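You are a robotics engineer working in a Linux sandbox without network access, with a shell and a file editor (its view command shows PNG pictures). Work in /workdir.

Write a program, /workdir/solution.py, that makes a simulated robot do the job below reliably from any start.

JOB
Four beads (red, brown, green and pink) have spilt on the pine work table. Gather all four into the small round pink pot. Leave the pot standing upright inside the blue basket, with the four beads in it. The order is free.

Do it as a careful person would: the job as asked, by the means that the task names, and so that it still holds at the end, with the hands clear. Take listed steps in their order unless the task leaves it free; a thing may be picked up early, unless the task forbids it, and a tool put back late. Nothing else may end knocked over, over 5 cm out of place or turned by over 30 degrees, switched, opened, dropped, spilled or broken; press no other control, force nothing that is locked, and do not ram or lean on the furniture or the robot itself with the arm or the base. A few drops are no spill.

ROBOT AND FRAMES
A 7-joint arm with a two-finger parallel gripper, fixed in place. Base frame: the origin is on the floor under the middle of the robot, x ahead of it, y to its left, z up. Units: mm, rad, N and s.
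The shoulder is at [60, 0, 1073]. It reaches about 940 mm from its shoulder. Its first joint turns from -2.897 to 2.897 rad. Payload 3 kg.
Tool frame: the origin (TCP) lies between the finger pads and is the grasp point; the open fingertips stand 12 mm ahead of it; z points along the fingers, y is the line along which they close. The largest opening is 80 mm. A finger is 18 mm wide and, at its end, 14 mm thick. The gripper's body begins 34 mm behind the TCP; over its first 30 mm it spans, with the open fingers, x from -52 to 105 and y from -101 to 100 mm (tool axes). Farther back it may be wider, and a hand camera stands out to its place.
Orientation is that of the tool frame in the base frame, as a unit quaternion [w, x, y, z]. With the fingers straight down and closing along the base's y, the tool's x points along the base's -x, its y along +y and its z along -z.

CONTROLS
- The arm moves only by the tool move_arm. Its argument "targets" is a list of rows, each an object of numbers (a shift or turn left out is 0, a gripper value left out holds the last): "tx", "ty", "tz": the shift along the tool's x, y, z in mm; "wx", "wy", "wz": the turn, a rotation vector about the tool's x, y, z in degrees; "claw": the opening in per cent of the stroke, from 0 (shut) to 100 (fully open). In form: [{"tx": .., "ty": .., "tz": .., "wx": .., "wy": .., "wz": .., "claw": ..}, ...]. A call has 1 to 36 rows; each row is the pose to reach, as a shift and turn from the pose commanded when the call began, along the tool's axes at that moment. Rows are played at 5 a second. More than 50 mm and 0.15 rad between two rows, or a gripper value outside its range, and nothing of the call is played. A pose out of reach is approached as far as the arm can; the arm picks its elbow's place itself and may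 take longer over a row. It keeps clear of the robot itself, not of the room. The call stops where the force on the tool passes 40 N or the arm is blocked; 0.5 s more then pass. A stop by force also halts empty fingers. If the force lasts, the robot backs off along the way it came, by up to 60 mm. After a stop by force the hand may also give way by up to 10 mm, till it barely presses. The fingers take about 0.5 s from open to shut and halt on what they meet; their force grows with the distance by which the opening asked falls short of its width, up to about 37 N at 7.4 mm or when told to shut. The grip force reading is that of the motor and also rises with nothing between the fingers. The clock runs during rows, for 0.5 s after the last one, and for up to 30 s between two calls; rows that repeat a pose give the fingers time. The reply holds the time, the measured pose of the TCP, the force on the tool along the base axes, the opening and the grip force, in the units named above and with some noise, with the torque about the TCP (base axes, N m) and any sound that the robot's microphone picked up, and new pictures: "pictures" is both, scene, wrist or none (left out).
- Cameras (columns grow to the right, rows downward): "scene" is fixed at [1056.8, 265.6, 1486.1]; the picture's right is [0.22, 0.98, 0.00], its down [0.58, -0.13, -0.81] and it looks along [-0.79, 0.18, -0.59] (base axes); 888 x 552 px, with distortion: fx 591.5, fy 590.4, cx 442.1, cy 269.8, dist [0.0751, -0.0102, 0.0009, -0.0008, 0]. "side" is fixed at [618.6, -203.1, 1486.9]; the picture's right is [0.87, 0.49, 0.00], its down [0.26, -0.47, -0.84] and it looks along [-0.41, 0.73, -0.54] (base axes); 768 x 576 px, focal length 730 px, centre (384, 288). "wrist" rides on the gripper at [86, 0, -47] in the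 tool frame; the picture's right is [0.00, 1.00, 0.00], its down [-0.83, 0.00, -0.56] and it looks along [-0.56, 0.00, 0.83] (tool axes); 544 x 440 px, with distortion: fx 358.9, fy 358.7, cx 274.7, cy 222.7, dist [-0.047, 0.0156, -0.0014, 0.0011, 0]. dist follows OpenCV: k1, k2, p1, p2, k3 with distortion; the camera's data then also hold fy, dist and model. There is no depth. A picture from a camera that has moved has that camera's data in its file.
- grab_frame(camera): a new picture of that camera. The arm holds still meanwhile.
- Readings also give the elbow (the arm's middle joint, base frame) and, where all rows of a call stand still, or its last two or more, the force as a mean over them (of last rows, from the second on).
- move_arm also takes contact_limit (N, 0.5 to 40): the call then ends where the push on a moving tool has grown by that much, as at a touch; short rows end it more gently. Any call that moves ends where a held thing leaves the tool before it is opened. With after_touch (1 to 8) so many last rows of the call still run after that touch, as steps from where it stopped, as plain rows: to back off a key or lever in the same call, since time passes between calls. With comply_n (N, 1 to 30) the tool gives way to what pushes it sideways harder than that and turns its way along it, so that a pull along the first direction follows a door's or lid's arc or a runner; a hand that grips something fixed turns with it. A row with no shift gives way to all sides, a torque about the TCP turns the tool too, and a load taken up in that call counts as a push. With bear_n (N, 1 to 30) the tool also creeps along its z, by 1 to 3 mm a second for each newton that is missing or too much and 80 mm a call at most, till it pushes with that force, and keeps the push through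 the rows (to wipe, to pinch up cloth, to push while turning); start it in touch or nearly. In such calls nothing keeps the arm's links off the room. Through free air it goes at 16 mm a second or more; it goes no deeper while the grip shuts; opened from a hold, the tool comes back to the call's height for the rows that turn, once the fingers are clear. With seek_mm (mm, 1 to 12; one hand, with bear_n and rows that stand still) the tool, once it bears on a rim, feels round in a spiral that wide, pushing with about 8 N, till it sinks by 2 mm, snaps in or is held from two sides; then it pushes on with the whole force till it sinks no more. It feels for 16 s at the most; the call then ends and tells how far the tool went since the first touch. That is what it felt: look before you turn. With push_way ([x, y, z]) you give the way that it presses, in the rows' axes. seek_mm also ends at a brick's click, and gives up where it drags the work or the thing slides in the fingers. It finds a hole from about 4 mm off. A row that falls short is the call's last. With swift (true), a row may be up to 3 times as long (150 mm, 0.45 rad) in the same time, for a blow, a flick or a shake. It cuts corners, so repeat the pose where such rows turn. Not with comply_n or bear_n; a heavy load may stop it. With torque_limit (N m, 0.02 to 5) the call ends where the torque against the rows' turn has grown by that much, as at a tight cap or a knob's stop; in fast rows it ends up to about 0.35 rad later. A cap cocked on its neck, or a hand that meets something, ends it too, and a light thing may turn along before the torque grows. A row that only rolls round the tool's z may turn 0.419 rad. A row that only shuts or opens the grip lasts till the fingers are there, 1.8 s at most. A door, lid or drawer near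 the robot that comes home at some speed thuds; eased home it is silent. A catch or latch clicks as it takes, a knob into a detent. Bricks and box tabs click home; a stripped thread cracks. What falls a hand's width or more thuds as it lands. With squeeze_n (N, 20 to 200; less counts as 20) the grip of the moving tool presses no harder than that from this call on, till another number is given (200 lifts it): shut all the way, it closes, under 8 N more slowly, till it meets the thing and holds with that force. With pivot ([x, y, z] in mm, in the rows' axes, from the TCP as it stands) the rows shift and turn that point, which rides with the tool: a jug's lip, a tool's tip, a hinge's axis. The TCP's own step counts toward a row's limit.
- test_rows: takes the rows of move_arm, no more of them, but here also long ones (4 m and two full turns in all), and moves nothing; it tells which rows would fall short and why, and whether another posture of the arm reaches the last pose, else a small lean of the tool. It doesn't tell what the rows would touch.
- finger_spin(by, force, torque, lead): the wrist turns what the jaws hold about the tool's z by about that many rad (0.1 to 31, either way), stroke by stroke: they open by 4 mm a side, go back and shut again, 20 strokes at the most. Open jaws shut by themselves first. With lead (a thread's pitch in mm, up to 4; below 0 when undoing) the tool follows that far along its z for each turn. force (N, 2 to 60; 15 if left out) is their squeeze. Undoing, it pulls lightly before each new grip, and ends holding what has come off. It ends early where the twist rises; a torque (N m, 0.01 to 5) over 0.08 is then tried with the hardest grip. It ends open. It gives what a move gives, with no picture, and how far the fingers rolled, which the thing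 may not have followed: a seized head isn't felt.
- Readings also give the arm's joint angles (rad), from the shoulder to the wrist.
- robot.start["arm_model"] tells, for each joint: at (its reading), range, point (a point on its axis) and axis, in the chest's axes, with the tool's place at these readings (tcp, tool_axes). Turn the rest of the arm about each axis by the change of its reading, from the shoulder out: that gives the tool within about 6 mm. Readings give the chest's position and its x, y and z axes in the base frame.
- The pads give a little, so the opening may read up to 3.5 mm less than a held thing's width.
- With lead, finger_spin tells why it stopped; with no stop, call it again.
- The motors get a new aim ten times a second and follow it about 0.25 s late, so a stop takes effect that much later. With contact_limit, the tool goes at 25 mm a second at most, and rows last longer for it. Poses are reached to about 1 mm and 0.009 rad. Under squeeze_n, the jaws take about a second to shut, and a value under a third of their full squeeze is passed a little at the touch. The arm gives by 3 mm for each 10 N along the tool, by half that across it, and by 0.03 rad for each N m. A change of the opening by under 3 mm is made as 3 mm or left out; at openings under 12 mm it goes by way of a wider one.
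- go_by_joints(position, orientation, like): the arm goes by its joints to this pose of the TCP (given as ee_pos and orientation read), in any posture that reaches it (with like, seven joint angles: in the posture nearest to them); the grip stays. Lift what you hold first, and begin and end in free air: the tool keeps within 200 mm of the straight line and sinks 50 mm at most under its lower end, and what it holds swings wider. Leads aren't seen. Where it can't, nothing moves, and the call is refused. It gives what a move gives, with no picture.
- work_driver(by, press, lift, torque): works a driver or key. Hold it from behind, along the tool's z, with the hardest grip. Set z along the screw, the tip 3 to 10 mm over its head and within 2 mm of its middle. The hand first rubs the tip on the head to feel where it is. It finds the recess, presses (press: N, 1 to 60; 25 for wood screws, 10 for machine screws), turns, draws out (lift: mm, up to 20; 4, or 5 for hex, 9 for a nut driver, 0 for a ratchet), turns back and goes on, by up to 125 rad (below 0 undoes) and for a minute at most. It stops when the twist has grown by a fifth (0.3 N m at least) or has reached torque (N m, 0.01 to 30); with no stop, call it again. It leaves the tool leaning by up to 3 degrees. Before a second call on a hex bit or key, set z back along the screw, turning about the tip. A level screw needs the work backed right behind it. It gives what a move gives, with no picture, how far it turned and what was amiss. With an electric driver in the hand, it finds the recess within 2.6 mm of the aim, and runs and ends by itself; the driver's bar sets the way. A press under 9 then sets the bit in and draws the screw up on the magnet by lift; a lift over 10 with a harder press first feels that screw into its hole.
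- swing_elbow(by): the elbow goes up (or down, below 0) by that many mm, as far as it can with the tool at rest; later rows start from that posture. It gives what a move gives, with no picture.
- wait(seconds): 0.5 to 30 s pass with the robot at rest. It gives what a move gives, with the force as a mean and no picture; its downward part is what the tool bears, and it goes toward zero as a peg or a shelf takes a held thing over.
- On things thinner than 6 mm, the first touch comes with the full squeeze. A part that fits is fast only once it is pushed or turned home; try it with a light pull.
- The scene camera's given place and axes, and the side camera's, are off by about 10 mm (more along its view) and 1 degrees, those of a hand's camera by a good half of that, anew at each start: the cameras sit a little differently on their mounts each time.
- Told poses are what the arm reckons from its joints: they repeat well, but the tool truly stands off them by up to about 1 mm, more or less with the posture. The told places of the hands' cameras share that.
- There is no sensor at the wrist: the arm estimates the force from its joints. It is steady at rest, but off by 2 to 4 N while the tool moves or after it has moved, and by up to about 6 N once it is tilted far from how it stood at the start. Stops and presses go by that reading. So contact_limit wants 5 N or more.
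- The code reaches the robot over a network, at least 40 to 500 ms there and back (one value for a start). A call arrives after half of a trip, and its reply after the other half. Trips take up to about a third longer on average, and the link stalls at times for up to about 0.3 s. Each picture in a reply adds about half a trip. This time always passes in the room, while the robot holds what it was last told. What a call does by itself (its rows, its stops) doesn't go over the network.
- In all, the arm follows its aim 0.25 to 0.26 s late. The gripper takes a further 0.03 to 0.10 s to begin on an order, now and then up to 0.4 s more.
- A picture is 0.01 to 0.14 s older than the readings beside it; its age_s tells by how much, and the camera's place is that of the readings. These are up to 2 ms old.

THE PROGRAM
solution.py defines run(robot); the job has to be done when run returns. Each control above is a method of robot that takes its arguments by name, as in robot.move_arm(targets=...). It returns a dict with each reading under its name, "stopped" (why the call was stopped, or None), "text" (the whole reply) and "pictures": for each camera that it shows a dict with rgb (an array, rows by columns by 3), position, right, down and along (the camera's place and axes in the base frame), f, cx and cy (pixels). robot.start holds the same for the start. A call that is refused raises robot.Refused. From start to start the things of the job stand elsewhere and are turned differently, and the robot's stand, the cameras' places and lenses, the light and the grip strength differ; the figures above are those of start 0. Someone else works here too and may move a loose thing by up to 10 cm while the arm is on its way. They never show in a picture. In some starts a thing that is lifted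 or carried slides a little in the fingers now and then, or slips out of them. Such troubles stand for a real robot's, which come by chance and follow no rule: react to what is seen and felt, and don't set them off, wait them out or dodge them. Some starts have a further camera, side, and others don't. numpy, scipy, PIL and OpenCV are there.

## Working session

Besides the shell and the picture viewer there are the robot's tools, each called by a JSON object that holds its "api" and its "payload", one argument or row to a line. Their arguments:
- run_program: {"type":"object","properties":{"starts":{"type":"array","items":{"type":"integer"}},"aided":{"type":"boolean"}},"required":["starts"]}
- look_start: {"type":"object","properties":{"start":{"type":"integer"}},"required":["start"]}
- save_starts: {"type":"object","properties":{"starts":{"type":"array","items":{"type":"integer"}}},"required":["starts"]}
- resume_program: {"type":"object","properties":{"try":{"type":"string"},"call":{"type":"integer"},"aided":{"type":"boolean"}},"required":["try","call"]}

Start 0 reads:
time: 0.0
ee_pos: [-100.8, 415.7, 1080.1]
orientation: [0.0, 0.0, 1.0, 0.0]
force: [0.0, 0.0, 0.0]
moment: [0.0, 0.0, 0.0]
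gripper_width: 80.0
gripper_force: 0.0
joint angles: [1.689, -0.321, 0.234, 2.382, 0.084, 1.075, 1.873]
elbow: [44.0, -25.9, 1398.0]
chest position: [0.2, -0.0, 1073.2]
chest axes: [[1.0, 0.0, 0.0], [0.0, 1.0, 0.0], [0.0, 0.0, 1.0]]
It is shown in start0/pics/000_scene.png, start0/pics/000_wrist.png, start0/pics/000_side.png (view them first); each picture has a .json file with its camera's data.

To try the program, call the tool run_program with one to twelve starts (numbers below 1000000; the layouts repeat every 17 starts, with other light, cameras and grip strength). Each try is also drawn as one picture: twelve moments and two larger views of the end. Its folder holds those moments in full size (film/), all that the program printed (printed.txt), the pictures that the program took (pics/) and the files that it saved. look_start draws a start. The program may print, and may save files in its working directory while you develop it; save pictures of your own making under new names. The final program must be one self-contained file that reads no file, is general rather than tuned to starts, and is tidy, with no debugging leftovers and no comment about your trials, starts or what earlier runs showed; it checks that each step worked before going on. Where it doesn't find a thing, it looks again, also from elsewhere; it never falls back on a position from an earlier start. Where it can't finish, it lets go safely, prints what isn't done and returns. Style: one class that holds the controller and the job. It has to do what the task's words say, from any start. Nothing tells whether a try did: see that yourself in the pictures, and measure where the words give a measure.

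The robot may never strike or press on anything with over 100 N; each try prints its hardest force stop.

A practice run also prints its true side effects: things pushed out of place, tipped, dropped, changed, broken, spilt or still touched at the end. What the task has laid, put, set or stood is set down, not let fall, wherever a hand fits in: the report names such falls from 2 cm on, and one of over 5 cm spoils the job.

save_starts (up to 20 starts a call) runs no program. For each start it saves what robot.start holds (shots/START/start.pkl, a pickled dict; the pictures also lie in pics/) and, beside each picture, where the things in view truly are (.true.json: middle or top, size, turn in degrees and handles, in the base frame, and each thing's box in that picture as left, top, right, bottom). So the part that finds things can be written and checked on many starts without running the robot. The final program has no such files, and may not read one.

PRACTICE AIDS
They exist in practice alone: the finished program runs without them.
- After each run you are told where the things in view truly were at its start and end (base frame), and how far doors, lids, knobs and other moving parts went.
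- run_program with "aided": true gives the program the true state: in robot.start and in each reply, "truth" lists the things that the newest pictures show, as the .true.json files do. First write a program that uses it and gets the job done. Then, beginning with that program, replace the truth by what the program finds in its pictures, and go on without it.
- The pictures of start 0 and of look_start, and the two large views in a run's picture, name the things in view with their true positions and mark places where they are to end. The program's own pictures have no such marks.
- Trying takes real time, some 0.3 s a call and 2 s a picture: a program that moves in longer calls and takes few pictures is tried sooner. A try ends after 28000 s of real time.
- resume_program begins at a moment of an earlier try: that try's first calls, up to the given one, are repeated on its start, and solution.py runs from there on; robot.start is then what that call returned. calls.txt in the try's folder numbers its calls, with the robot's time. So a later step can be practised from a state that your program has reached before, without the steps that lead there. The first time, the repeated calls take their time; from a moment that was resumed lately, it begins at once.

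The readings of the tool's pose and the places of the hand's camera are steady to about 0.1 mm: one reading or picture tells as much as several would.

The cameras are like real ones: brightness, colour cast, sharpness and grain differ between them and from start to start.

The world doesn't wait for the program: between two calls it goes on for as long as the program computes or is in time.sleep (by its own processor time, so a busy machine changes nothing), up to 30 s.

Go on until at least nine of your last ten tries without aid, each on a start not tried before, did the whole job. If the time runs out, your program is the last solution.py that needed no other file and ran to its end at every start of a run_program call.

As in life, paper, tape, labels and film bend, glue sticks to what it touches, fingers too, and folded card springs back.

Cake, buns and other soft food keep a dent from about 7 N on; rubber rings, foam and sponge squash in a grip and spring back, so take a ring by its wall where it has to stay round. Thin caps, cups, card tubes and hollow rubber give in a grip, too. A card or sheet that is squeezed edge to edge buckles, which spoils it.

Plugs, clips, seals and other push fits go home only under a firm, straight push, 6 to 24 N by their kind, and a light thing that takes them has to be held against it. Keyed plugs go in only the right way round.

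```bash
cd /workdir; ls -laR . | head -50; for f in start0/pics/*.json; do echo $f; cat $f; echo; done; nproc; python3 -c "import cv2, scipy, numpy; print(cv2.__version__, scipy.__version__, numpy.__version__)"; python3 --version; pip list 2>/dev/null
```

```text
.:
total 16
drwxr-xr-x  4 agent agent 4096 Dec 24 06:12 .
drwxr-xr-x 22 root  root  4096 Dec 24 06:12 ..
drwxr-xr-x  2 agent agent 4096 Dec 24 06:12 pics
drwxr-xr-x  3 agent agent 4096 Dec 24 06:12 start0

./pics:
total 8
drwxr-xr-x 2 agent agent 4096 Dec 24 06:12 .
drwxr-xr-x 4 agent agent 4096 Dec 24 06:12 ..

./start0:
total 12
drwxr-xr-x 3 agent agent 4096 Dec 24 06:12 .
drwxr-xr-x 4 agent agent 4096 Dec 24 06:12 ..
drwxr-xr-x 2 agent agent 4096 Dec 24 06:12 pics

./start0/pics:
total 1488
drwxr-xr-x 2 agent agent   4096 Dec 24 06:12 .
drwxr-xr-x 3 agent agent   4096 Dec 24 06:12 ..
-rw-r--r-- 1 agent agent    274 Jan  1  1970 000_scene.json
-rw-r--r-- 1 agent agent 587962 Jan  1  1970 000_scene.png
-rw-r--r-- 1 agent agent    196 Jan  1  1970 000_side.json
-rw-r--r-- 1 agent agent 640125 Jan  1  1970 000_side.png
-rw-r--r-- 1 agent agent    268 Jan  1  1970 000_wrist.json
-rw-r--r-- 1 agent agent 268593 Jan  1  1970 000_wrist.png
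start0/pics/000_scene.json
{"position": [1056.8, 265.6, 1486.1], "right": [0.2176, 0.976, 0.0], "down": [0.5768, -0.1286, -0.8067], "along": [-0.7874, 0.1755, -0.5909], "f": 591.5, "cx": 442.1, "cy": 269.8, "fy": 590.4, "dist": [0.0751, -0.0102, 0.0009, -0.0008, 0], "model": "radial", "age_s": 0.048}
start0/pics/000_side.json
{"position": [618.6, -203.1, 1486.9], "right": [0.8731, 0.4875, 0.0], "down": [0.2632, -0.4714, -0.8417], "along": [-0.4103, 0.7349, -0.5399], "f": 729.5, "cx": 384.0, "cy": 288.0, "age_s": 0.026}
start0/pics/000_wrist.json
{"position": [-186.6, 416.0, 1127.4], "right": [0.0, 1.0, -0.0002], "down": [0.827, 0.0001, 0.5623], "along": [0.5623, -0.0002, -0.827], "f": 358.9, "cx": 274.7, "cy": 222.7, "fy": 358.7, "dist": [-0.047, 0.0156, -0.0014, 0.0011, 0], "model": "radial", "age_s": 0.017}
2
4.12.0 1.16.1 2.3.5
Python 3.13.15
```

View /workdir/start0/pics/000_scene.png

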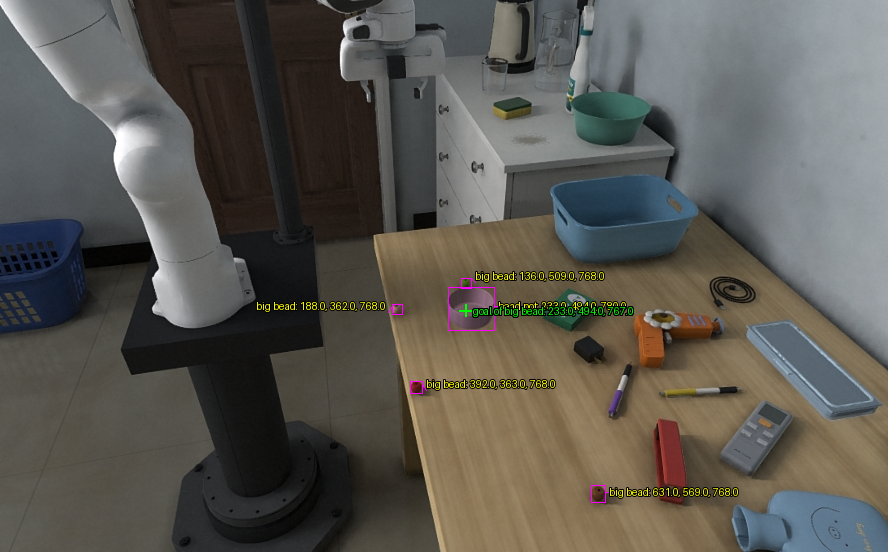

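View /workdir/start0/pics/000_wrist.png

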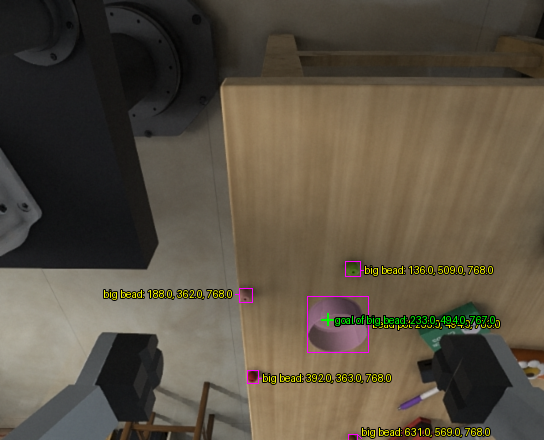

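View /workdir/start0/pics/000_side.png

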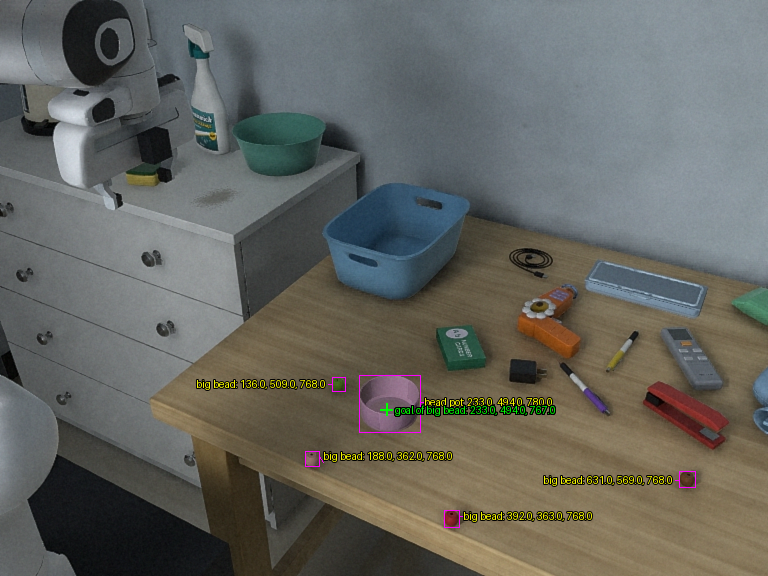

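{"api": "save_starts", "payload": {
  "starts": [0,1,2,3,4,5,6,7,8,9,10,11,12,13,14,15,16]
}}

```text
shots/0: start.pkl, pics/000_scene.true.json, pics/000_wrist.true.json, pics/000_side.true.json
shots/1: start.pkl, pics/000_scene.true.json, pics/000_wrist.true.json, pics/000_side.true.json
shots/2: start.pkl, pics/000_scene.true.json, pics/000_wrist.true.json, pics/000_side.true.json
shots/3: start.pkl, pics/000_scene.true.json, pics/000_wrist.true.json, pics/000_side.true.json
shots/4: start.pkl, pics/000_scene.true.json, pics/000_wrist.true.json, pics/000_side.true.json
shots/5: start.pkl, pics/000_scene.true.json, pics/000_wrist.true.json, pics/000_side.true.json
shots/6: start.pkl, pics/000_scene.true.json, pics/000_wrist.true.json, pics/000_side.true.json
shots/7: start.pkl, pics/000_scene.true.json, pics/000_wrist.true.json, pics/000_side.true.json
shots/8: start.pkl, pics/000_scene.true.json, pics/000_wrist.true.json, pics/000_side.true.json
shots/9: start.pkl, pics/000_scene.true.json, pics/000_wrist.true.json, pics/000_side.true.json
shots/10: start.pkl, pics/000_scene.true.json, pics/000_wrist.true.json, pics/000_side.true.json
shots/11: start.pkl, pics/000_scene.true.json, pics/000_wrist.true.json, pics/000_side.true.json
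shots/12: start.pkl, pics/000_scene.true.json, pics/000_wrist.true.json, pics/000_side.true.json
shots/13: start.pkl, pics/000_scene.true.json, pics/000_wrist.true.json, pics/000_side.true.json
shots/14: start.pkl, pics/000_scene.true.json, pics/000_wrist.true.json, pics/000_side.true.json
shots/15: start.pkl, pics/000_scene.true.json, pics/000_wrist.true.json, pics/000_side.true.json
shots/16: start.pkl, pics/000_scene.true.json, pics/000_wrist.true.json, pics/000_side.true.json
```

```bash
cd /workdir; ls -R shots/0; for f in shots/0/pics/*.true.json; do echo $f; cat $f; echo; done; python3 -c "
import pickle
s=pickle.load(open('shots/0/start.pkl','rb'))
for k,v in s.items():
    if k=='pictures':
        for c,p in v.items(): print(c,{a:(b if a!='rgb' else b.shape) for a,b in p.items()})
    else: print(k,repr(v))
"
```

```text
shots/0:
pics
start.pkl

shots/0/pics:
000_scene.json
000_scene.png
000_scene.true.json
000_side.json
000_side.png
000_side.true.json
000_wrist.json
000_wrist.png
000_wrist.true.json
shots/0/pics/000_scene.true.json
{"time_s": 0.0, "things": [{"name": "big bead", "centre": [392.0, 363.0, 768.0], "size": [19.0, 19.0, 16.0], "yaw": 20.0, "tilt": 0, "foot_top_z": [760.0, 776.0], "box": [410, 381, 422, 393]}, {"name": "bead pot", "centre": [233.0, 494.0, 780.0], "size": [86.0, 84.0, 40.0], "yaw": -36.0, "tilt": 0, "foot_top_z": [760.0, 800.0], "box": [448, 287, 494, 330]}, {"name": "big bead", "centre": [631.0, 569.0, 768.0], "size": [19.0, 19.0, 16.0], "yaw": 14.0, "tilt": 0, "foot_top_z": [760.0, 776.0], "box": [591, 485, 605, 502]}, {"name": "big bead", "centre": [136.0, 509.0, 768.0], "size": [19.0, 19.0, 16.0], "yaw": -140.0, "tilt": 0, "foot_top_z": [760.0, 776.0], "box": [461, 278, 471, 288]}, {"name": "big bead", "centre": [188.0, 362.0,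 768.0], "size": [19.0, 19.0, 16.0], "yaw": -166.0, "tilt": 0, "foot_top_z": [760.0, 776.0], "box": [392, 304, 402, 314]}]}
shots/0/pics/000_side.true.json
{"time_s": 0.0, "things": [{"name": "big bead", "centre": [392.0, 363.0, 768.0], "size": [19.0, 19.0, 16.0], "yaw": 20.0, "tilt": 0, "foot_top_z": [760.0, 776.0], "box": [444, 510, 459, 527]}, {"name": "bead pot", "centre": [233.0, 494.0, 780.0], "size": [86.0, 84.0, 40.0], "yaw": -36.0, "tilt": 0, "foot_top_z": [760.0, 800.0], "box": [359, 375, 420, 432]}, {"name": "big bead", "centre": [631.0, 569.0, 768.0], "size": [19.0, 19.0, 16.0], "yaw": 14.0, "tilt": 0, "foot_top_z": [760.0, 776.0], "box": [679, 471, 695, 487]}, {"name": "big bead", "centre": [136.0, 509.0, 768.0], "size": [19.0, 19.0, 16.0], "yaw": -140.0, "tilt": 0, "foot_top_z": [760.0, 776.0], "box": [332, 377, 345, 391]}, {"name": "big bead", "centre": [188.0, 362.0, 768.0], "size": [19.0, 19.0, 16.0], "yaw": -166.0, "tilt": 0, "foot_top_z": [760.0, 776.0], "box": [305, 451, 319, 466]}]}
shots/0/pics/000_wrist.true.json
{"time_s": 0.0, "things": [{"name": "big bead", "centre": [392.0, 363.0, 768.0], "size": [19.0, 19.0, 16.0], "yaw": 20.0, "tilt": 0, "foot_top_z": [760.0, 776.0], "box": [247, 370, 258, 383]}, {"name": "bead pot", "centre": [233.0, 494.0, 780.0], "size": [86.0, 84.0, 40.0], "yaw": -36.0, "tilt": 0, "foot_top_z": [760.0, 800.0], "box": [307, 296, 368, 352]}, {"name": "big bead", "centre": [631.0, 569.0, 768.0], "size": [19.0, 19.0, 16.0], "yaw": 14.0, "tilt": 0, "foot_top_z": [760.0, 776.0], "box": [348, 434, 357, 445]}, {"name": "big bead", "centre": [136.0, 509.0, 768.0], "size": [19.0, 19.0, 16.0], "yaw": -140.0, "tilt": 0, "foot_top_z": [760.0, 776.0], "box": [345, 261, 360, 276]}, {"name": "big bead", "centre": [188.0, 362.0, 768.0], "size":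 [19.0, 19.0, 16.0], "yaw": -166.0, "tilt": 0, "foot_top_z": [760.0, 776.0], "box": [239, 288, 252, 302]}]}
stopped None
text 'time: 0.0\nee_pos: [-100.8, 415.7, 1080.1]\norientation: [0.0, 0.0, 1.0, 0.0]\nforce: [0.0, 0.0, 0.0]\nmoment: [0.0, 0.0, 0.0]\ngripper_width: 80.0\ngripper_force: 0.0\njoint angles: [1.689, -0.321, 0.234, 2.382, 0.084, 1.075, 1.873]\nelbow: [44.0, -25.9, 1398.0]\nchest position: [0.2, -0.0, 1073.2]\nchest axes: [[1.0, 0.0, 0.0], [0.0, 1.0, 0.0], [0.0, 0.0, 1.0]]'
time 0.0
ee_pos [-100.8, 415.7, 1080.1]
orientation [0.0, 0.0, 1.0, 0.0]
force [0.0, 0.0, 0.0]
moment [0.0, 0.0, 0.0]
gripper_width 80.0
gripper_force 0.0
joint angles [1.689, -0.321, 0.234, 2.382, 0.084, 1.075, 1.873]
elbow [44.0, -25.9, 1398.0]
chest position [0.2, -0.0, 1073.2]
chest axes [[1.0, 0.0, 0.0], [0.0, 1.0, 0.0], [0.0, 0.0, 1.0]]
scene {'position': array([1056.8,  265.6, 1486.1]), 'right': array([0.2176, 0.976 , 0.    ]), 'down': array([ 0.5768, -0.1286, -0.8067]), 'along': array([-0.7874,  0.1755, -0.5909]), 'f': 591.5, 'cx': 442.1, 'cy': 269.8, 'fy': 590.4, 'dist': array([ 0.0751, -0.0102,  0.0009, -0.0008,  0.    ]), 'model': 'radial', 'age_s': 0.048, 'rgb': (552, 888, 3)}
wrist {'position': array([-186.6,  416. , 1127.4]), 'right': array([ 0.e+00,  1.e+00, -2.e-04]), 'down': array([8.270e-01, 1.000e-04, 5.623e-01]), 'along': array([ 5.623e-01, -2.000e-04, -8.270e-01]), 'f': 358.9, 'cx': 274.7, 'cy': 222.7, 'fy': 358.7, 'dist': array([-0.047 ,  0.0156, -0.0014,  0.0011,  0.    ]), 'model': 'radial', 'age_s': 0.017, 'rgb': (440, 544, 3)}
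side {'position': array([ 618.6, -203.1, 1486.9]), 'right': array([0.8731, 0.4875, 0.    ]), 'down': array([ 0.2632, -0.4714, -0.8417]), 'along': array([-0.4103,  0.7349, -0.5399]), 'f': 729.5, 'cx': 384.0, 'cy': 288.0, 'age_s': 0.026, 'rgb': (576, 768, 3)}
arm_model {'at': [1.69, -0.32201, 0.23422, 2.38307, 0.0836, 1.07442, 1.87274], 'range': [[-2.86234, 2.86234], [-1.72788, 1.72788], [-2.86234, 2.86234], [0.10472, 3.03687], [-2.86234, 2.86234], [-0.57596, 3.12414], [-3.64774, 2.07694]], 'point': [[60.0, 0.0, 0.0], [60.0, 0.0, 0.0], [71.9, -99.3, 299.8], [43.8, -26.0, 325.2], [-74.8, 331.7, 214.3], [-74.8, 331.7, 214.3], [-100.9, 415.6, 107.2]], 'axis': [[0.0, 0.0, 1.0], [-0.9929, -0.1189, 0.0], [0.0376, -0.3142, 0.9486], [-0.9396, -0.3343, -0.0734], [-0.2613, 0.8392, -0.4769], [-0.9548, -0.2973, 0.0], [0.0002, -0.0007, -1.0]], 'slides': [False, False, False, False, False, False, False], 'tcp': [-100.9, 415.6, 7.2], 'tool_axes': [[-1.0, 0.0, -0.0002], [0.0, 1.0, -0.0007], [0.0002, -0.0007, -1.0]]}
```

```bash
cd /workdir; cat > summ.py <<'E'
import pickle,json,glob,sys
import numpy as np
for i in range(17):
    s=pickle.load(open(f'shots/{i}/start.pkl','rb'))
    print(i,s['ee_pos'],s['orientation'],s['chest position'],s['joint angles'],[k for k in s if k in('scene','side','wrist','pictures')], s['scene']['position'], s['scene']['rgb'].shape, s['wrist']['rgb'].shape, s['wrist']['f'])
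    seen={}
    for f in glob.glob(f'shots/{i}/pics/*.true.json'):
        for t in json.load(open(f))['things']:
            seen.setdefault((t['name'],tuple(t['centre']),tuple(t['size']),t['tilt']),[]).append(f.split('_')[-1].split('.')[0])
    for k,v in sorted(seen.items()): print('    ',k,v)
E
python3 summ.py
python3 - <<'E'
import cv2,numpy as np
for cam in ['scene','wrist','side']:
    ims=[]
    for i in range(17):
        im=cv2.imread(f'/workdir/shots/{i}/pics/000_{cam}.png')
        im=cv2.resize(im,(660,420) if cam!='wrist' else (500,400),interpolation=cv2.INTER_AREA)
        cv2.putText(im,str(i),(5,25),0,0.9,(0,255,255),2)
        ims.append(im)
    ims.append(ims[0]*0)
    for k in range(2):
        cv2.imwrite(f'/workdir/pics/m_{cam}{k}.png',np.vstack([np.hstack(ims[k*9+r*3:k*9+r*3+3]) for r in range(3)]))
E
```

```text
Traceback (most recent call last):
  File "/workdir/summ.py", line 5, in <module>
    print(i,s['ee_pos'],s['orientation'],s['chest position'],s['joint angles'],[k for k in s if k in('scene','side','wrist','pictures')], s['scene']['position'], s['scene']['rgb'].shape, s['wrist']['rgb'].shape, s['wrist']['f'])
                                                                                                                                          ~^^^^^^^^^
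KeyError: 'scene'
```

View /workdir/pics/m_scene0.png

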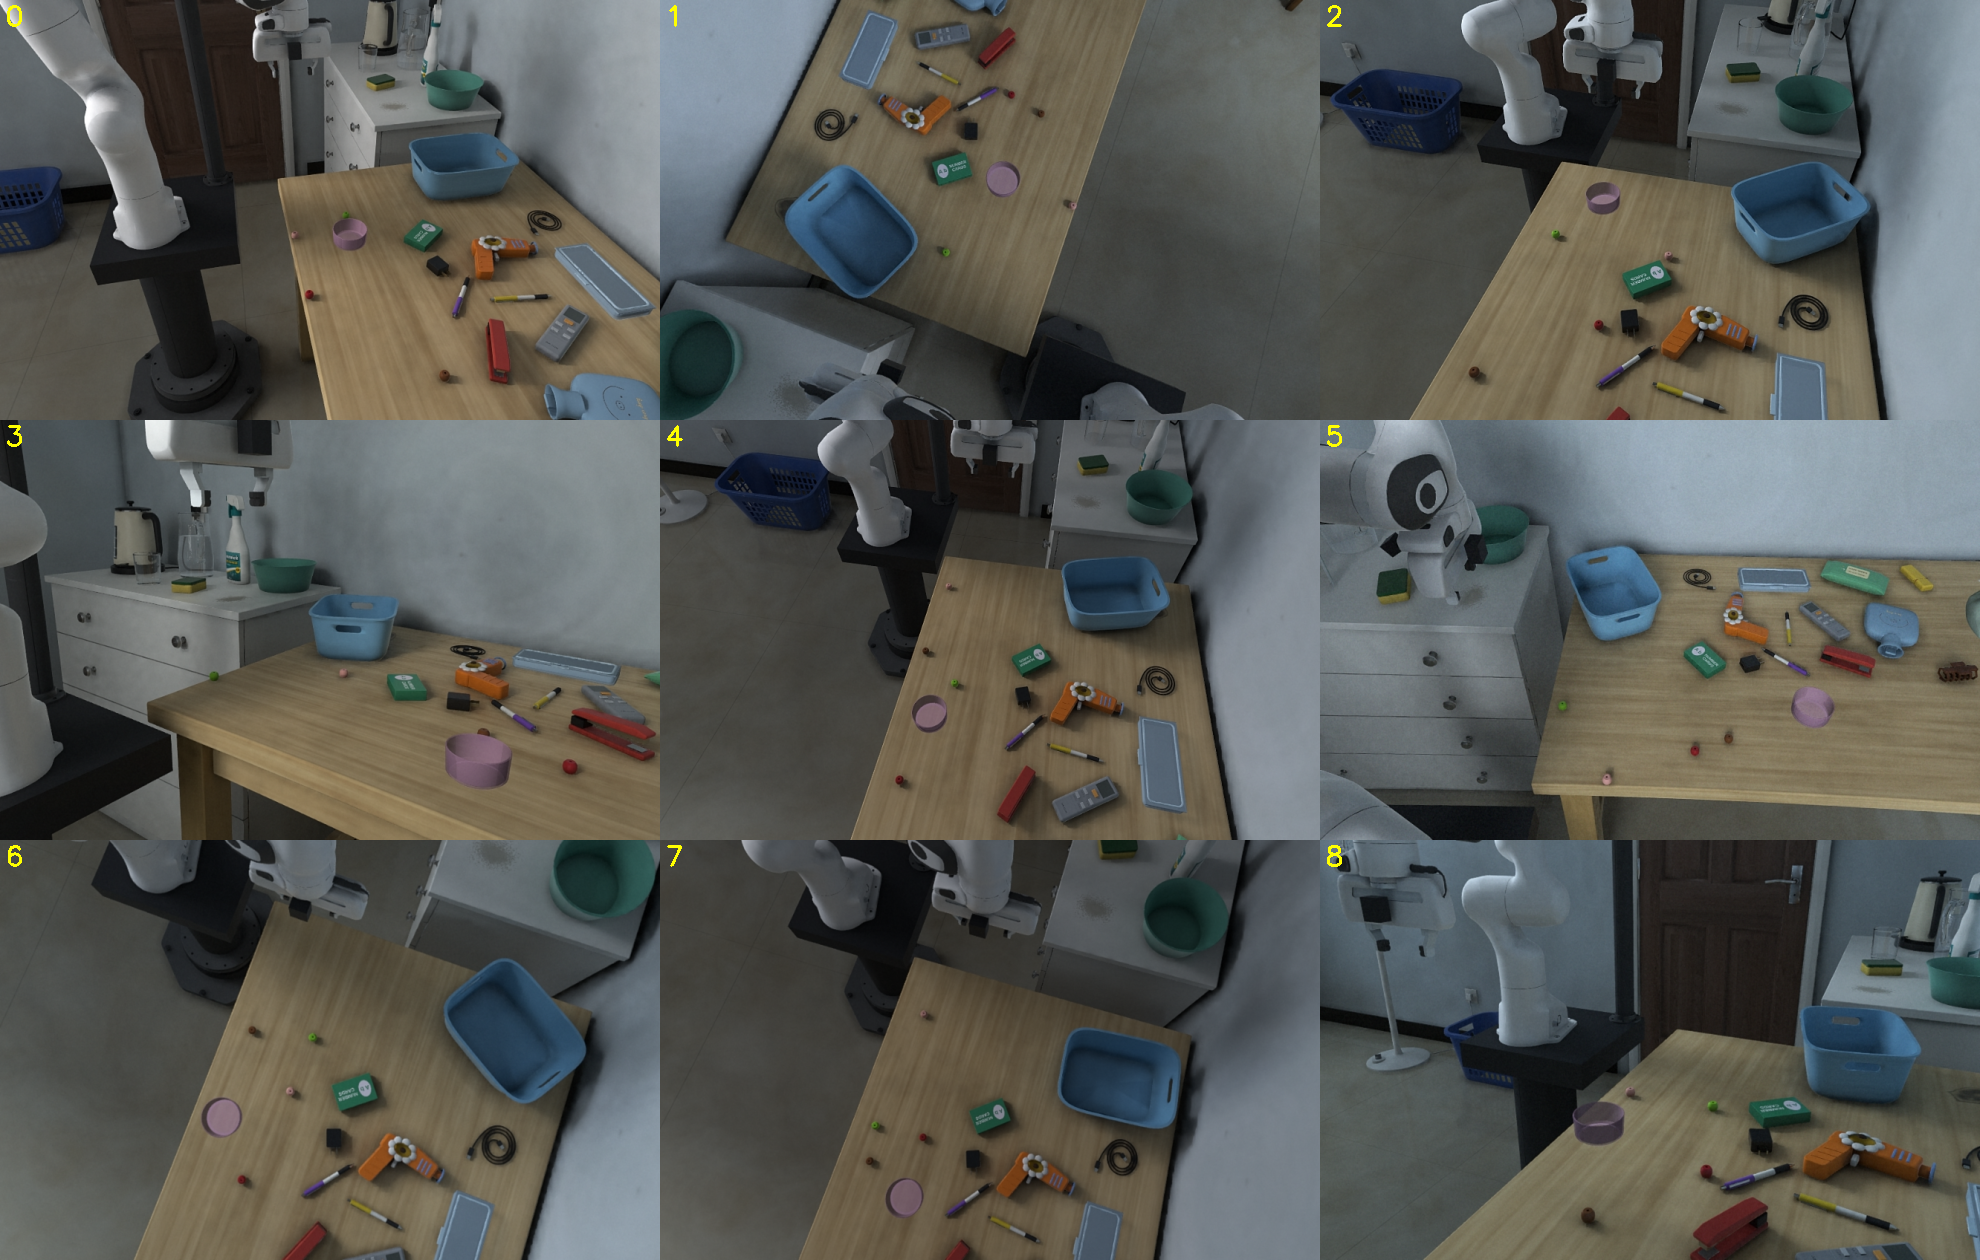

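View /workdir/pics/m_scene1.png

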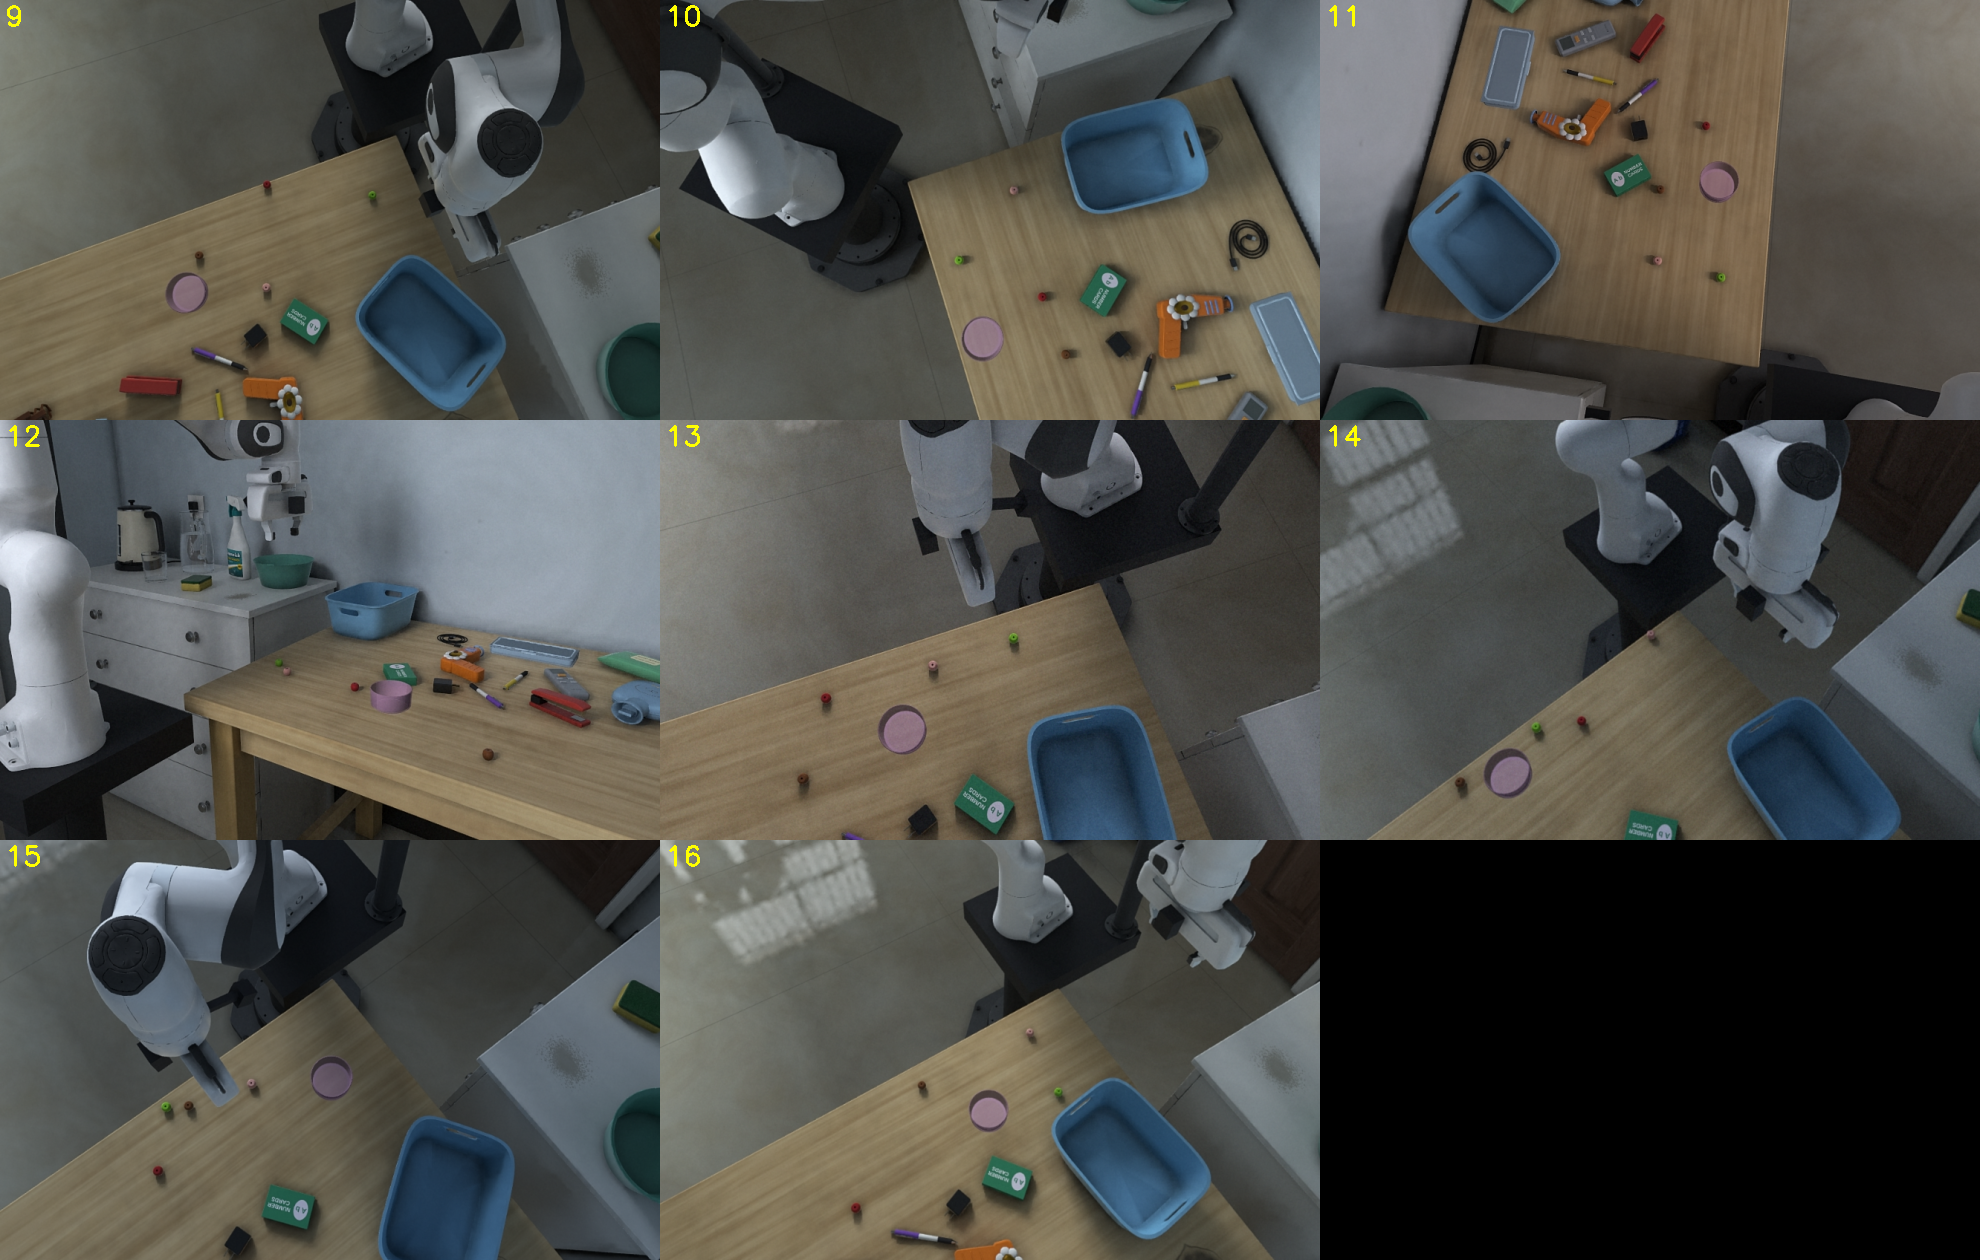

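```bash
cd /workdir; cat > summ.py <<'E'
import pickle,json,glob,sys
import numpy as np
for i in range(17):
    s=pickle.load(open(f'shots/{i}/start.pkl','rb'))
    P=s['pictures']
    print(i,s['ee_pos'],s['orientation'],s['chest position'],s['joint angles'],'scene',P['scene']['position'],P['scene']['rgb'].shape,'side',P['side']['position'] if 'side' in P else None, P['wrist']['rgb'].shape, P['wrist']['f'], P['wrist']['position']-s['ee_pos'])
    seen={}
    for f in glob.glob(f'shots/{i}/pics/*.true.json'):
        for t in json.load(open(f))['things']:
            seen.setdefault((t['name'],tuple(t['centre']),tuple(t['size']),t['tilt']),[]).append(f.split('_')[-1].split('.')[0])
    for k,v in sorted(seen.items()): print('    ',k,v)
E
python3 summ.py
```

```text
0 [-100.8, 415.7, 1080.1] [0.0, 0.0, 1.0, 0.0] [0.2, -0.0, 1073.2] [1.689, -0.321, 0.234, 2.382, 0.084, 1.075, 1.873] scene [1056.8  265.6 1486.1] (552, 888, 3) side [ 618.6 -203.1 1486.9] (440, 544, 3) 358.9 [-85.8   0.3  47.3]
     ('bead pot', (233.0, 494.0, 780.0), (86.0, 84.0, 40.0), 0) ['wrist', 'side', 'scene']
     ('big bead', (136.0, 509.0, 768.0), (19.0, 19.0, 16.0), 0) ['wrist', 'side', 'scene']
     ('big bead', (188.0, 362.0, 768.0), (19.0, 19.0, 16.0), 0) ['wrist', 'side', 'scene']
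     ('big bead', (392.0, 363.0, 768.0), (19.0, 19.0, 16.0), 0) ['wrist', 'side', 'scene']
     ('big bead', (631.0, 569.0, 768.0), (19.0, 19.0, 16.0), 0) ['wrist', 'side', 'scene']
1 [12.6, 485.5, 1120.1] [0.001, 0.001, 1.0, 0.001] [0.1, -0.1, 1073.0] [0.972, -0.272, 0.642, 2.18, 0.175, 1.185, 1.531] scene [ 202.4  406.2 1880.2] (552, 888, 3) side [ 886.7  204.6 1690.2] (440, 544, 3) 358.9 [-85.8   0.1  47. ]Traceback (most recent call last):
  File "/workdir/summ.py", line 10, in <module>
    seen.setdefault((t['name'],tuple(t['centre']),tuple(t['size']),t['tilt']),[]).append(f.split('_')[-1].split('.')[0])
                                     ~^^^^^^^^^^
KeyError: 'centre'
```

View /workdir/pics/m_wrist0.png

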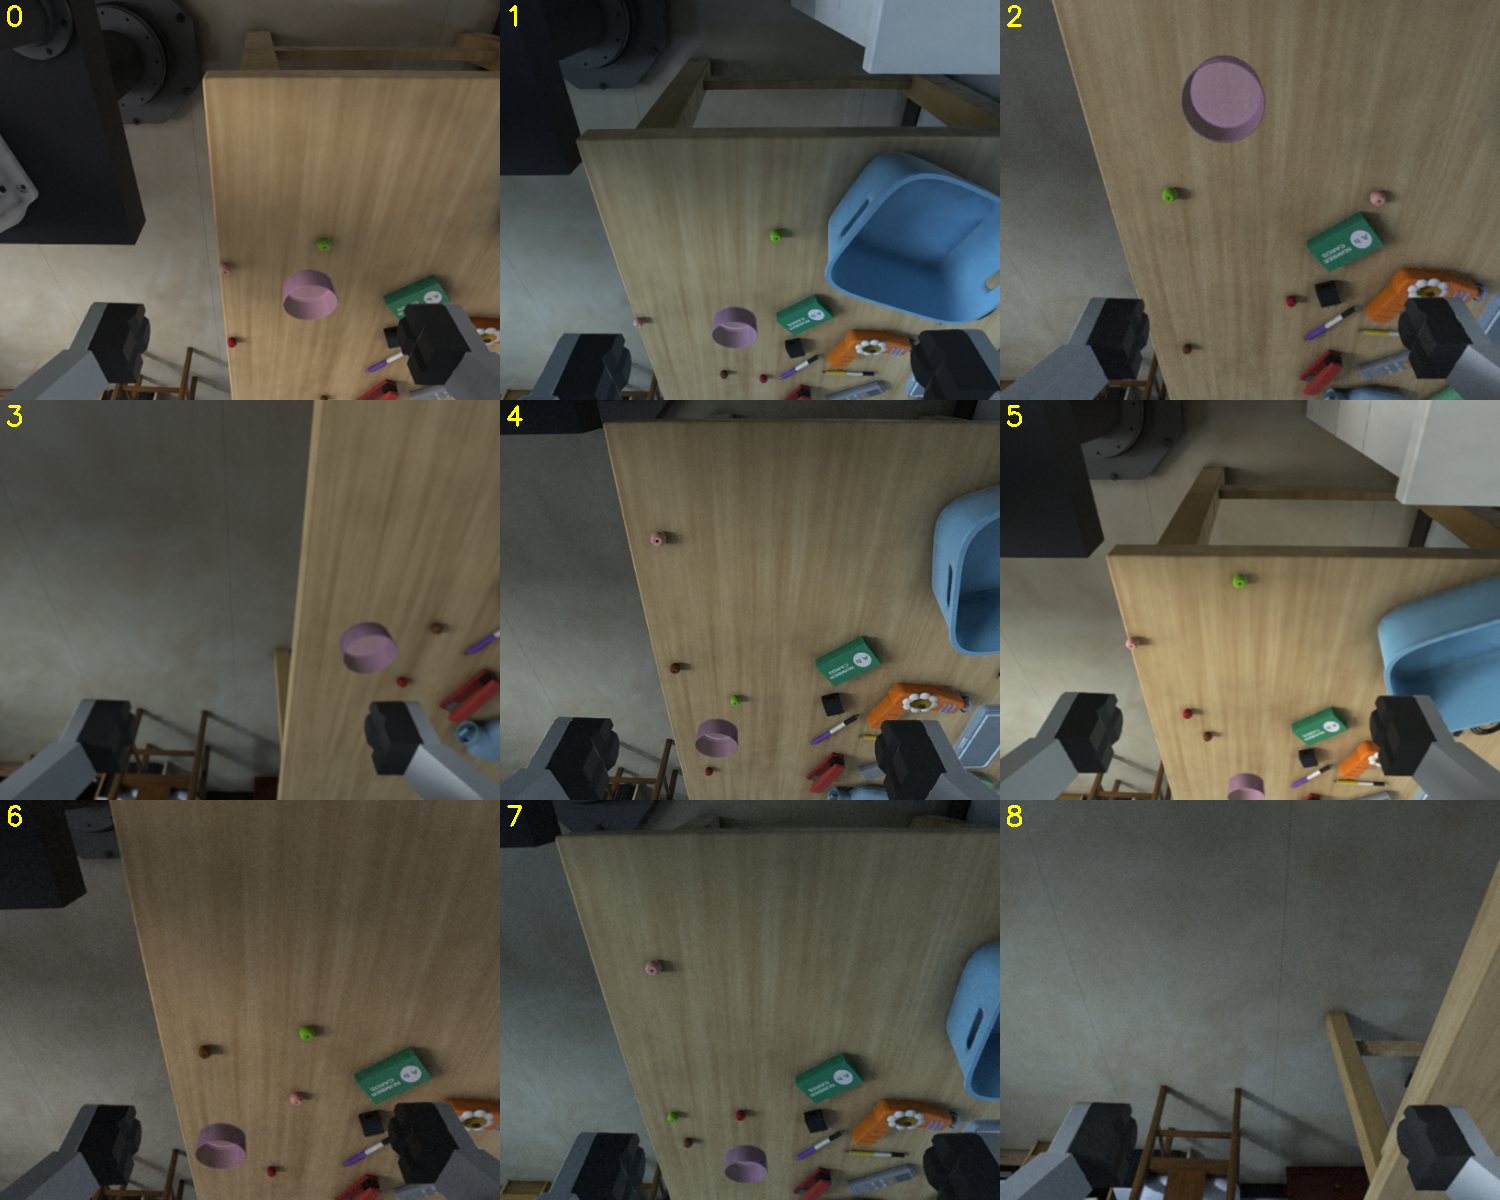

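View /workdir/pics/m_side0.png

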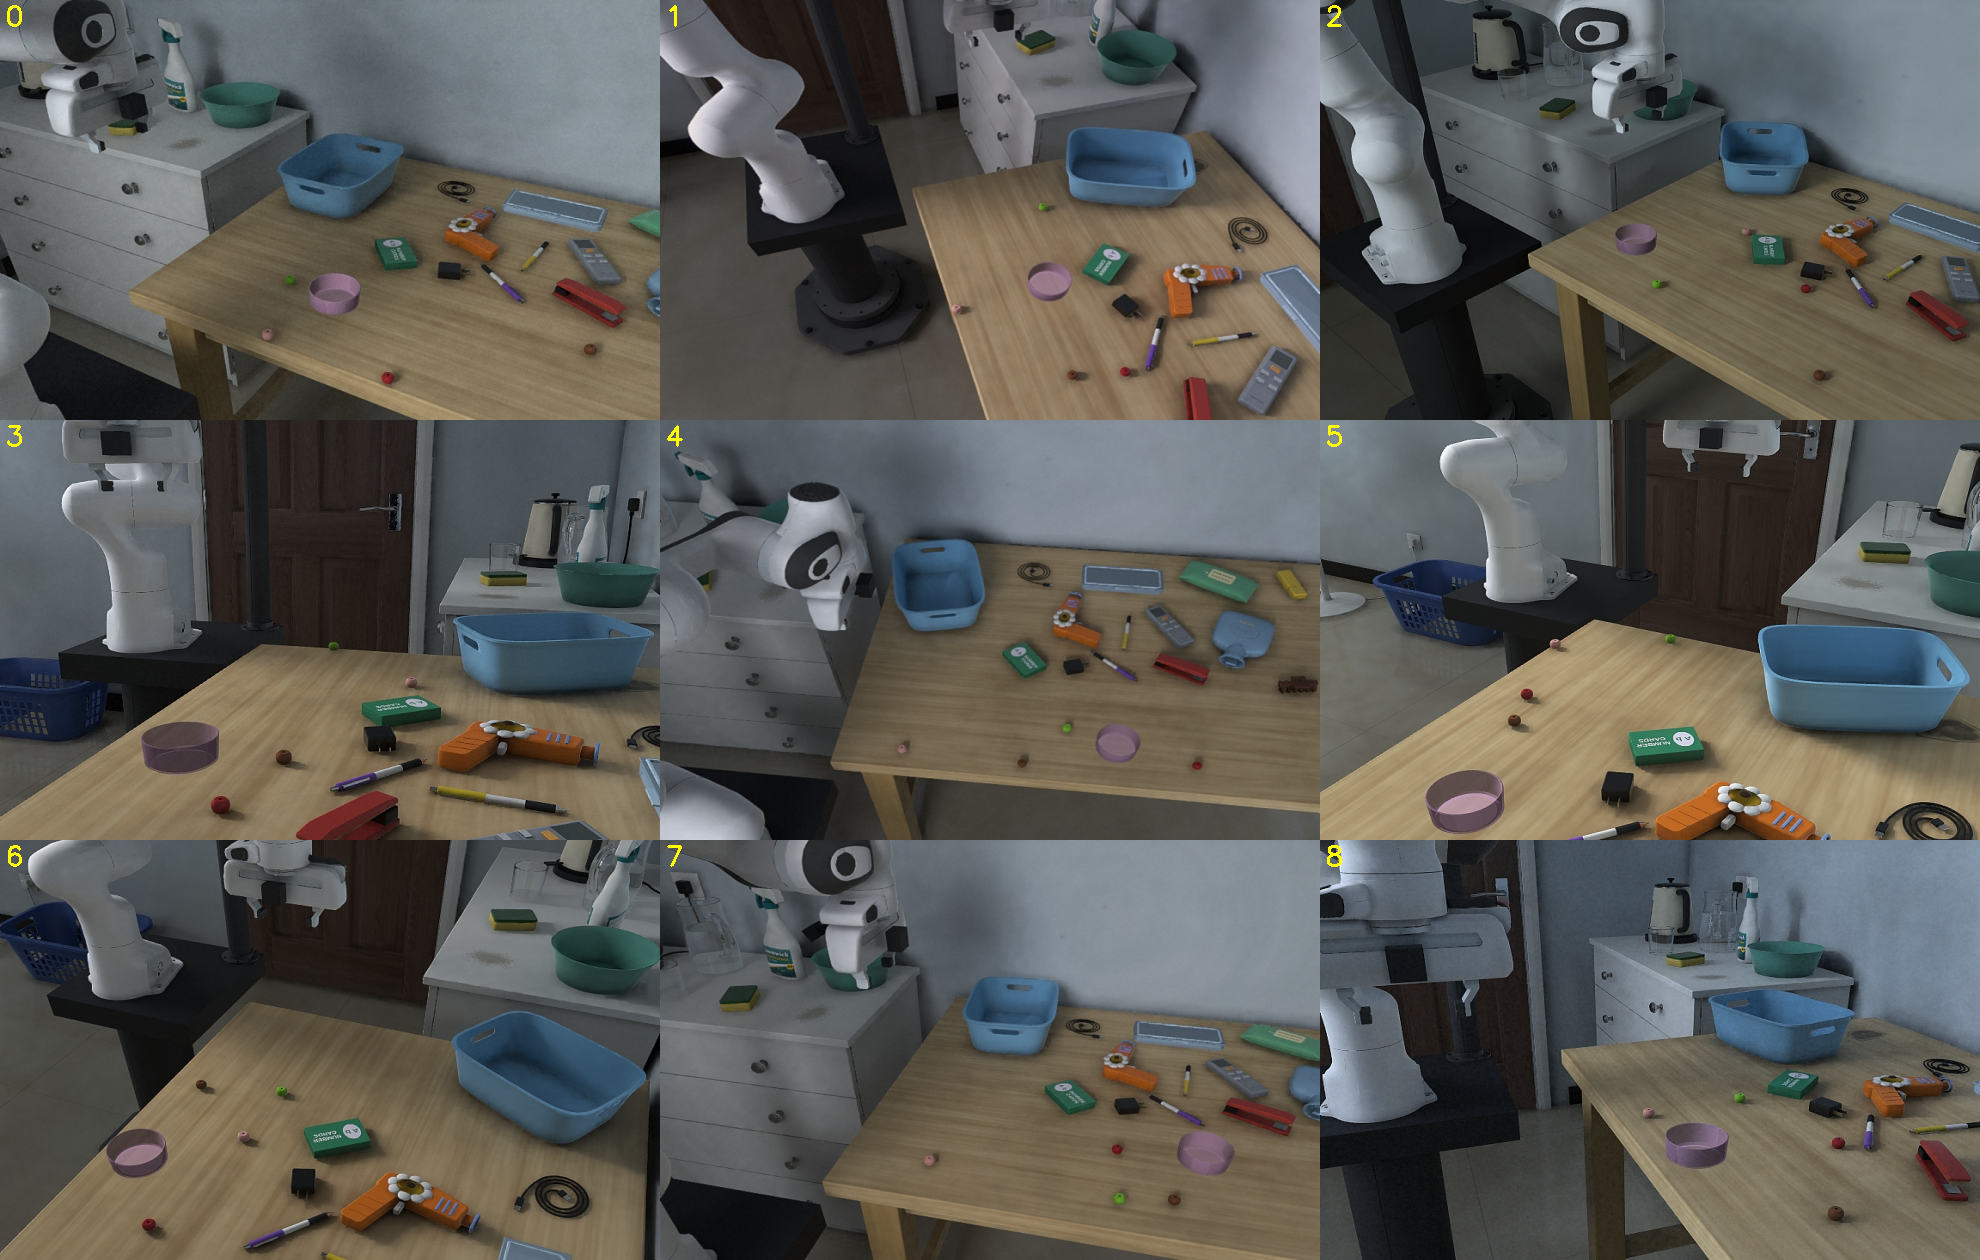

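```bash
cd /workdir; cat shots/1/pics/000_scene.true.json; echo; cat > summ.py <<'E'
import pickle,json,glob,sys
import numpy as np
np.set_printoptions(suppress=True,precision=3,linewidth=200)
for i in map(int,sys.argv[1:]):
    s=pickle.load(open(f'shots/{i}/start.pkl','rb'))
    P=s['pictures']
    print(i,s['ee_pos'],s['orientation'],s['chest position'][2],'scene',P['scene']['position'],P['scene']['rgb'].shape[:2],'side','side' in P, P['wrist']['rgb'].shape[:2], P['wrist']['f'], P['wrist']['position']-s['ee_pos'],P['wrist']['along'])
    seen={}
    for f in glob.glob(f'shots/{i}/pics/*.true.json'):
        for t in json.load(open(f))['things']:
            t.pop('box');t.pop('yaw',0) if 'bead' in t['name'] else 0
            seen.setdefault(str(list(t.values())),[]).append(f.split('_')[-1].split('.')[0][:2])
    for k,v in sorted(seen.items()): print('    ',k,v)
E
python3 summ.py $(seq 0 16)
```

```text
{"time_s": 0.0, "things": [{"name": "big bead", "centre": [702.0, 506.0, 768.0], "size": [19.0, 19.0, 16.0], "yaw": 39.0, "tilt": 0, "foot_top_z": [760.0, 776.0], "box": [467, 119, 477, 130]}, {"name": "bead pot", "centre": [477.0, 448.0, 780.0], "size": [86.0, 84.0, 40.0], "yaw": 124.0, "tilt": 0, "foot_top_z": [760.0, 800.0], "box": [439, 212, 485, 259]}, {"name": "big bead", "centre": [681.0, 415.0, 768.0], "size": [19.0, 19.0, 16.0], "yaw": 24.0, "tilt": 0, "foot_top_z": [760.0, 776.0], "box": [508, 144, 517, 155]}, {"name": "big bead", "centre": [260.0, 519.0, 768.0], "size": [19.0, 19.0, 16.0], "yaw": -64.0, "tilt": 0, "foot_top_z": [760.0, 776.0], "box": [379, 327, 390, 337]}, {"name": "big bead", "centre": [481.0, 260.0, 768.0], "size": [19.0, 19.0, 16.0], "yaw": -107.0, "tilt": 0, "foot_top_z": [760.0, 776.0], "box": [550, 265, 561, 276]}, {"name": "blue basket",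 "top": [228.0, 726.0, 764.0], "size": [144.0, 216.0], "yaw": -24.0}]}
0 [-100.8, 415.7, 1080.1] [0.0, 0.0, 1.0, 0.0] 1073.2 scene [1056.8  265.6 1486.1] (552, 888) side True (440, 544) 358.9 [-85.8   0.3  47.3] [ 0.562 -0.    -0.827]
     ['bead pot', [233.0, 494.0, 780.0], [86.0, 84.0, 40.0], 0, [760.0, 800.0]] ['wr', 'si', 'sc']
     ['big bead', [136.0, 509.0, 768.0], [19.0, 19.0, 16.0], 0, [760.0, 776.0]] ['wr', 'si', 'sc']
     ['big bead', [188.0, 362.0, 768.0], [19.0, 19.0, 16.0], 0, [760.0, 776.0]] ['wr', 'si', 'sc']
     ['big bead', [392.0, 363.0, 768.0], [19.0, 19.0, 16.0], 0, [760.0, 776.0]] ['wr', 'si', 'sc']
     ['big bead', [631.0, 569.0, 768.0], [19.0, 19.0, 16.0], 0, [760.0, 776.0]] ['wr', 'si', 'sc']
1 [12.6, 485.5, 1120.1] [0.001, 0.001, 1.0, 0.001] 1073.0 scene [ 202.4  406.2 1880.2] (552, 888) side True (440, 544) 358.9 [-85.8   0.1  47. ] [ 0.563  0.001 -0.827]Traceback (most recent call last):
  File "/workdir/summ.py", line 11, in <module>
    t.pop('box');t.pop('yaw',0) if 'bead' in t['name'] else 0
    ~~~~~^^^^^^^
KeyError: 'box'
```

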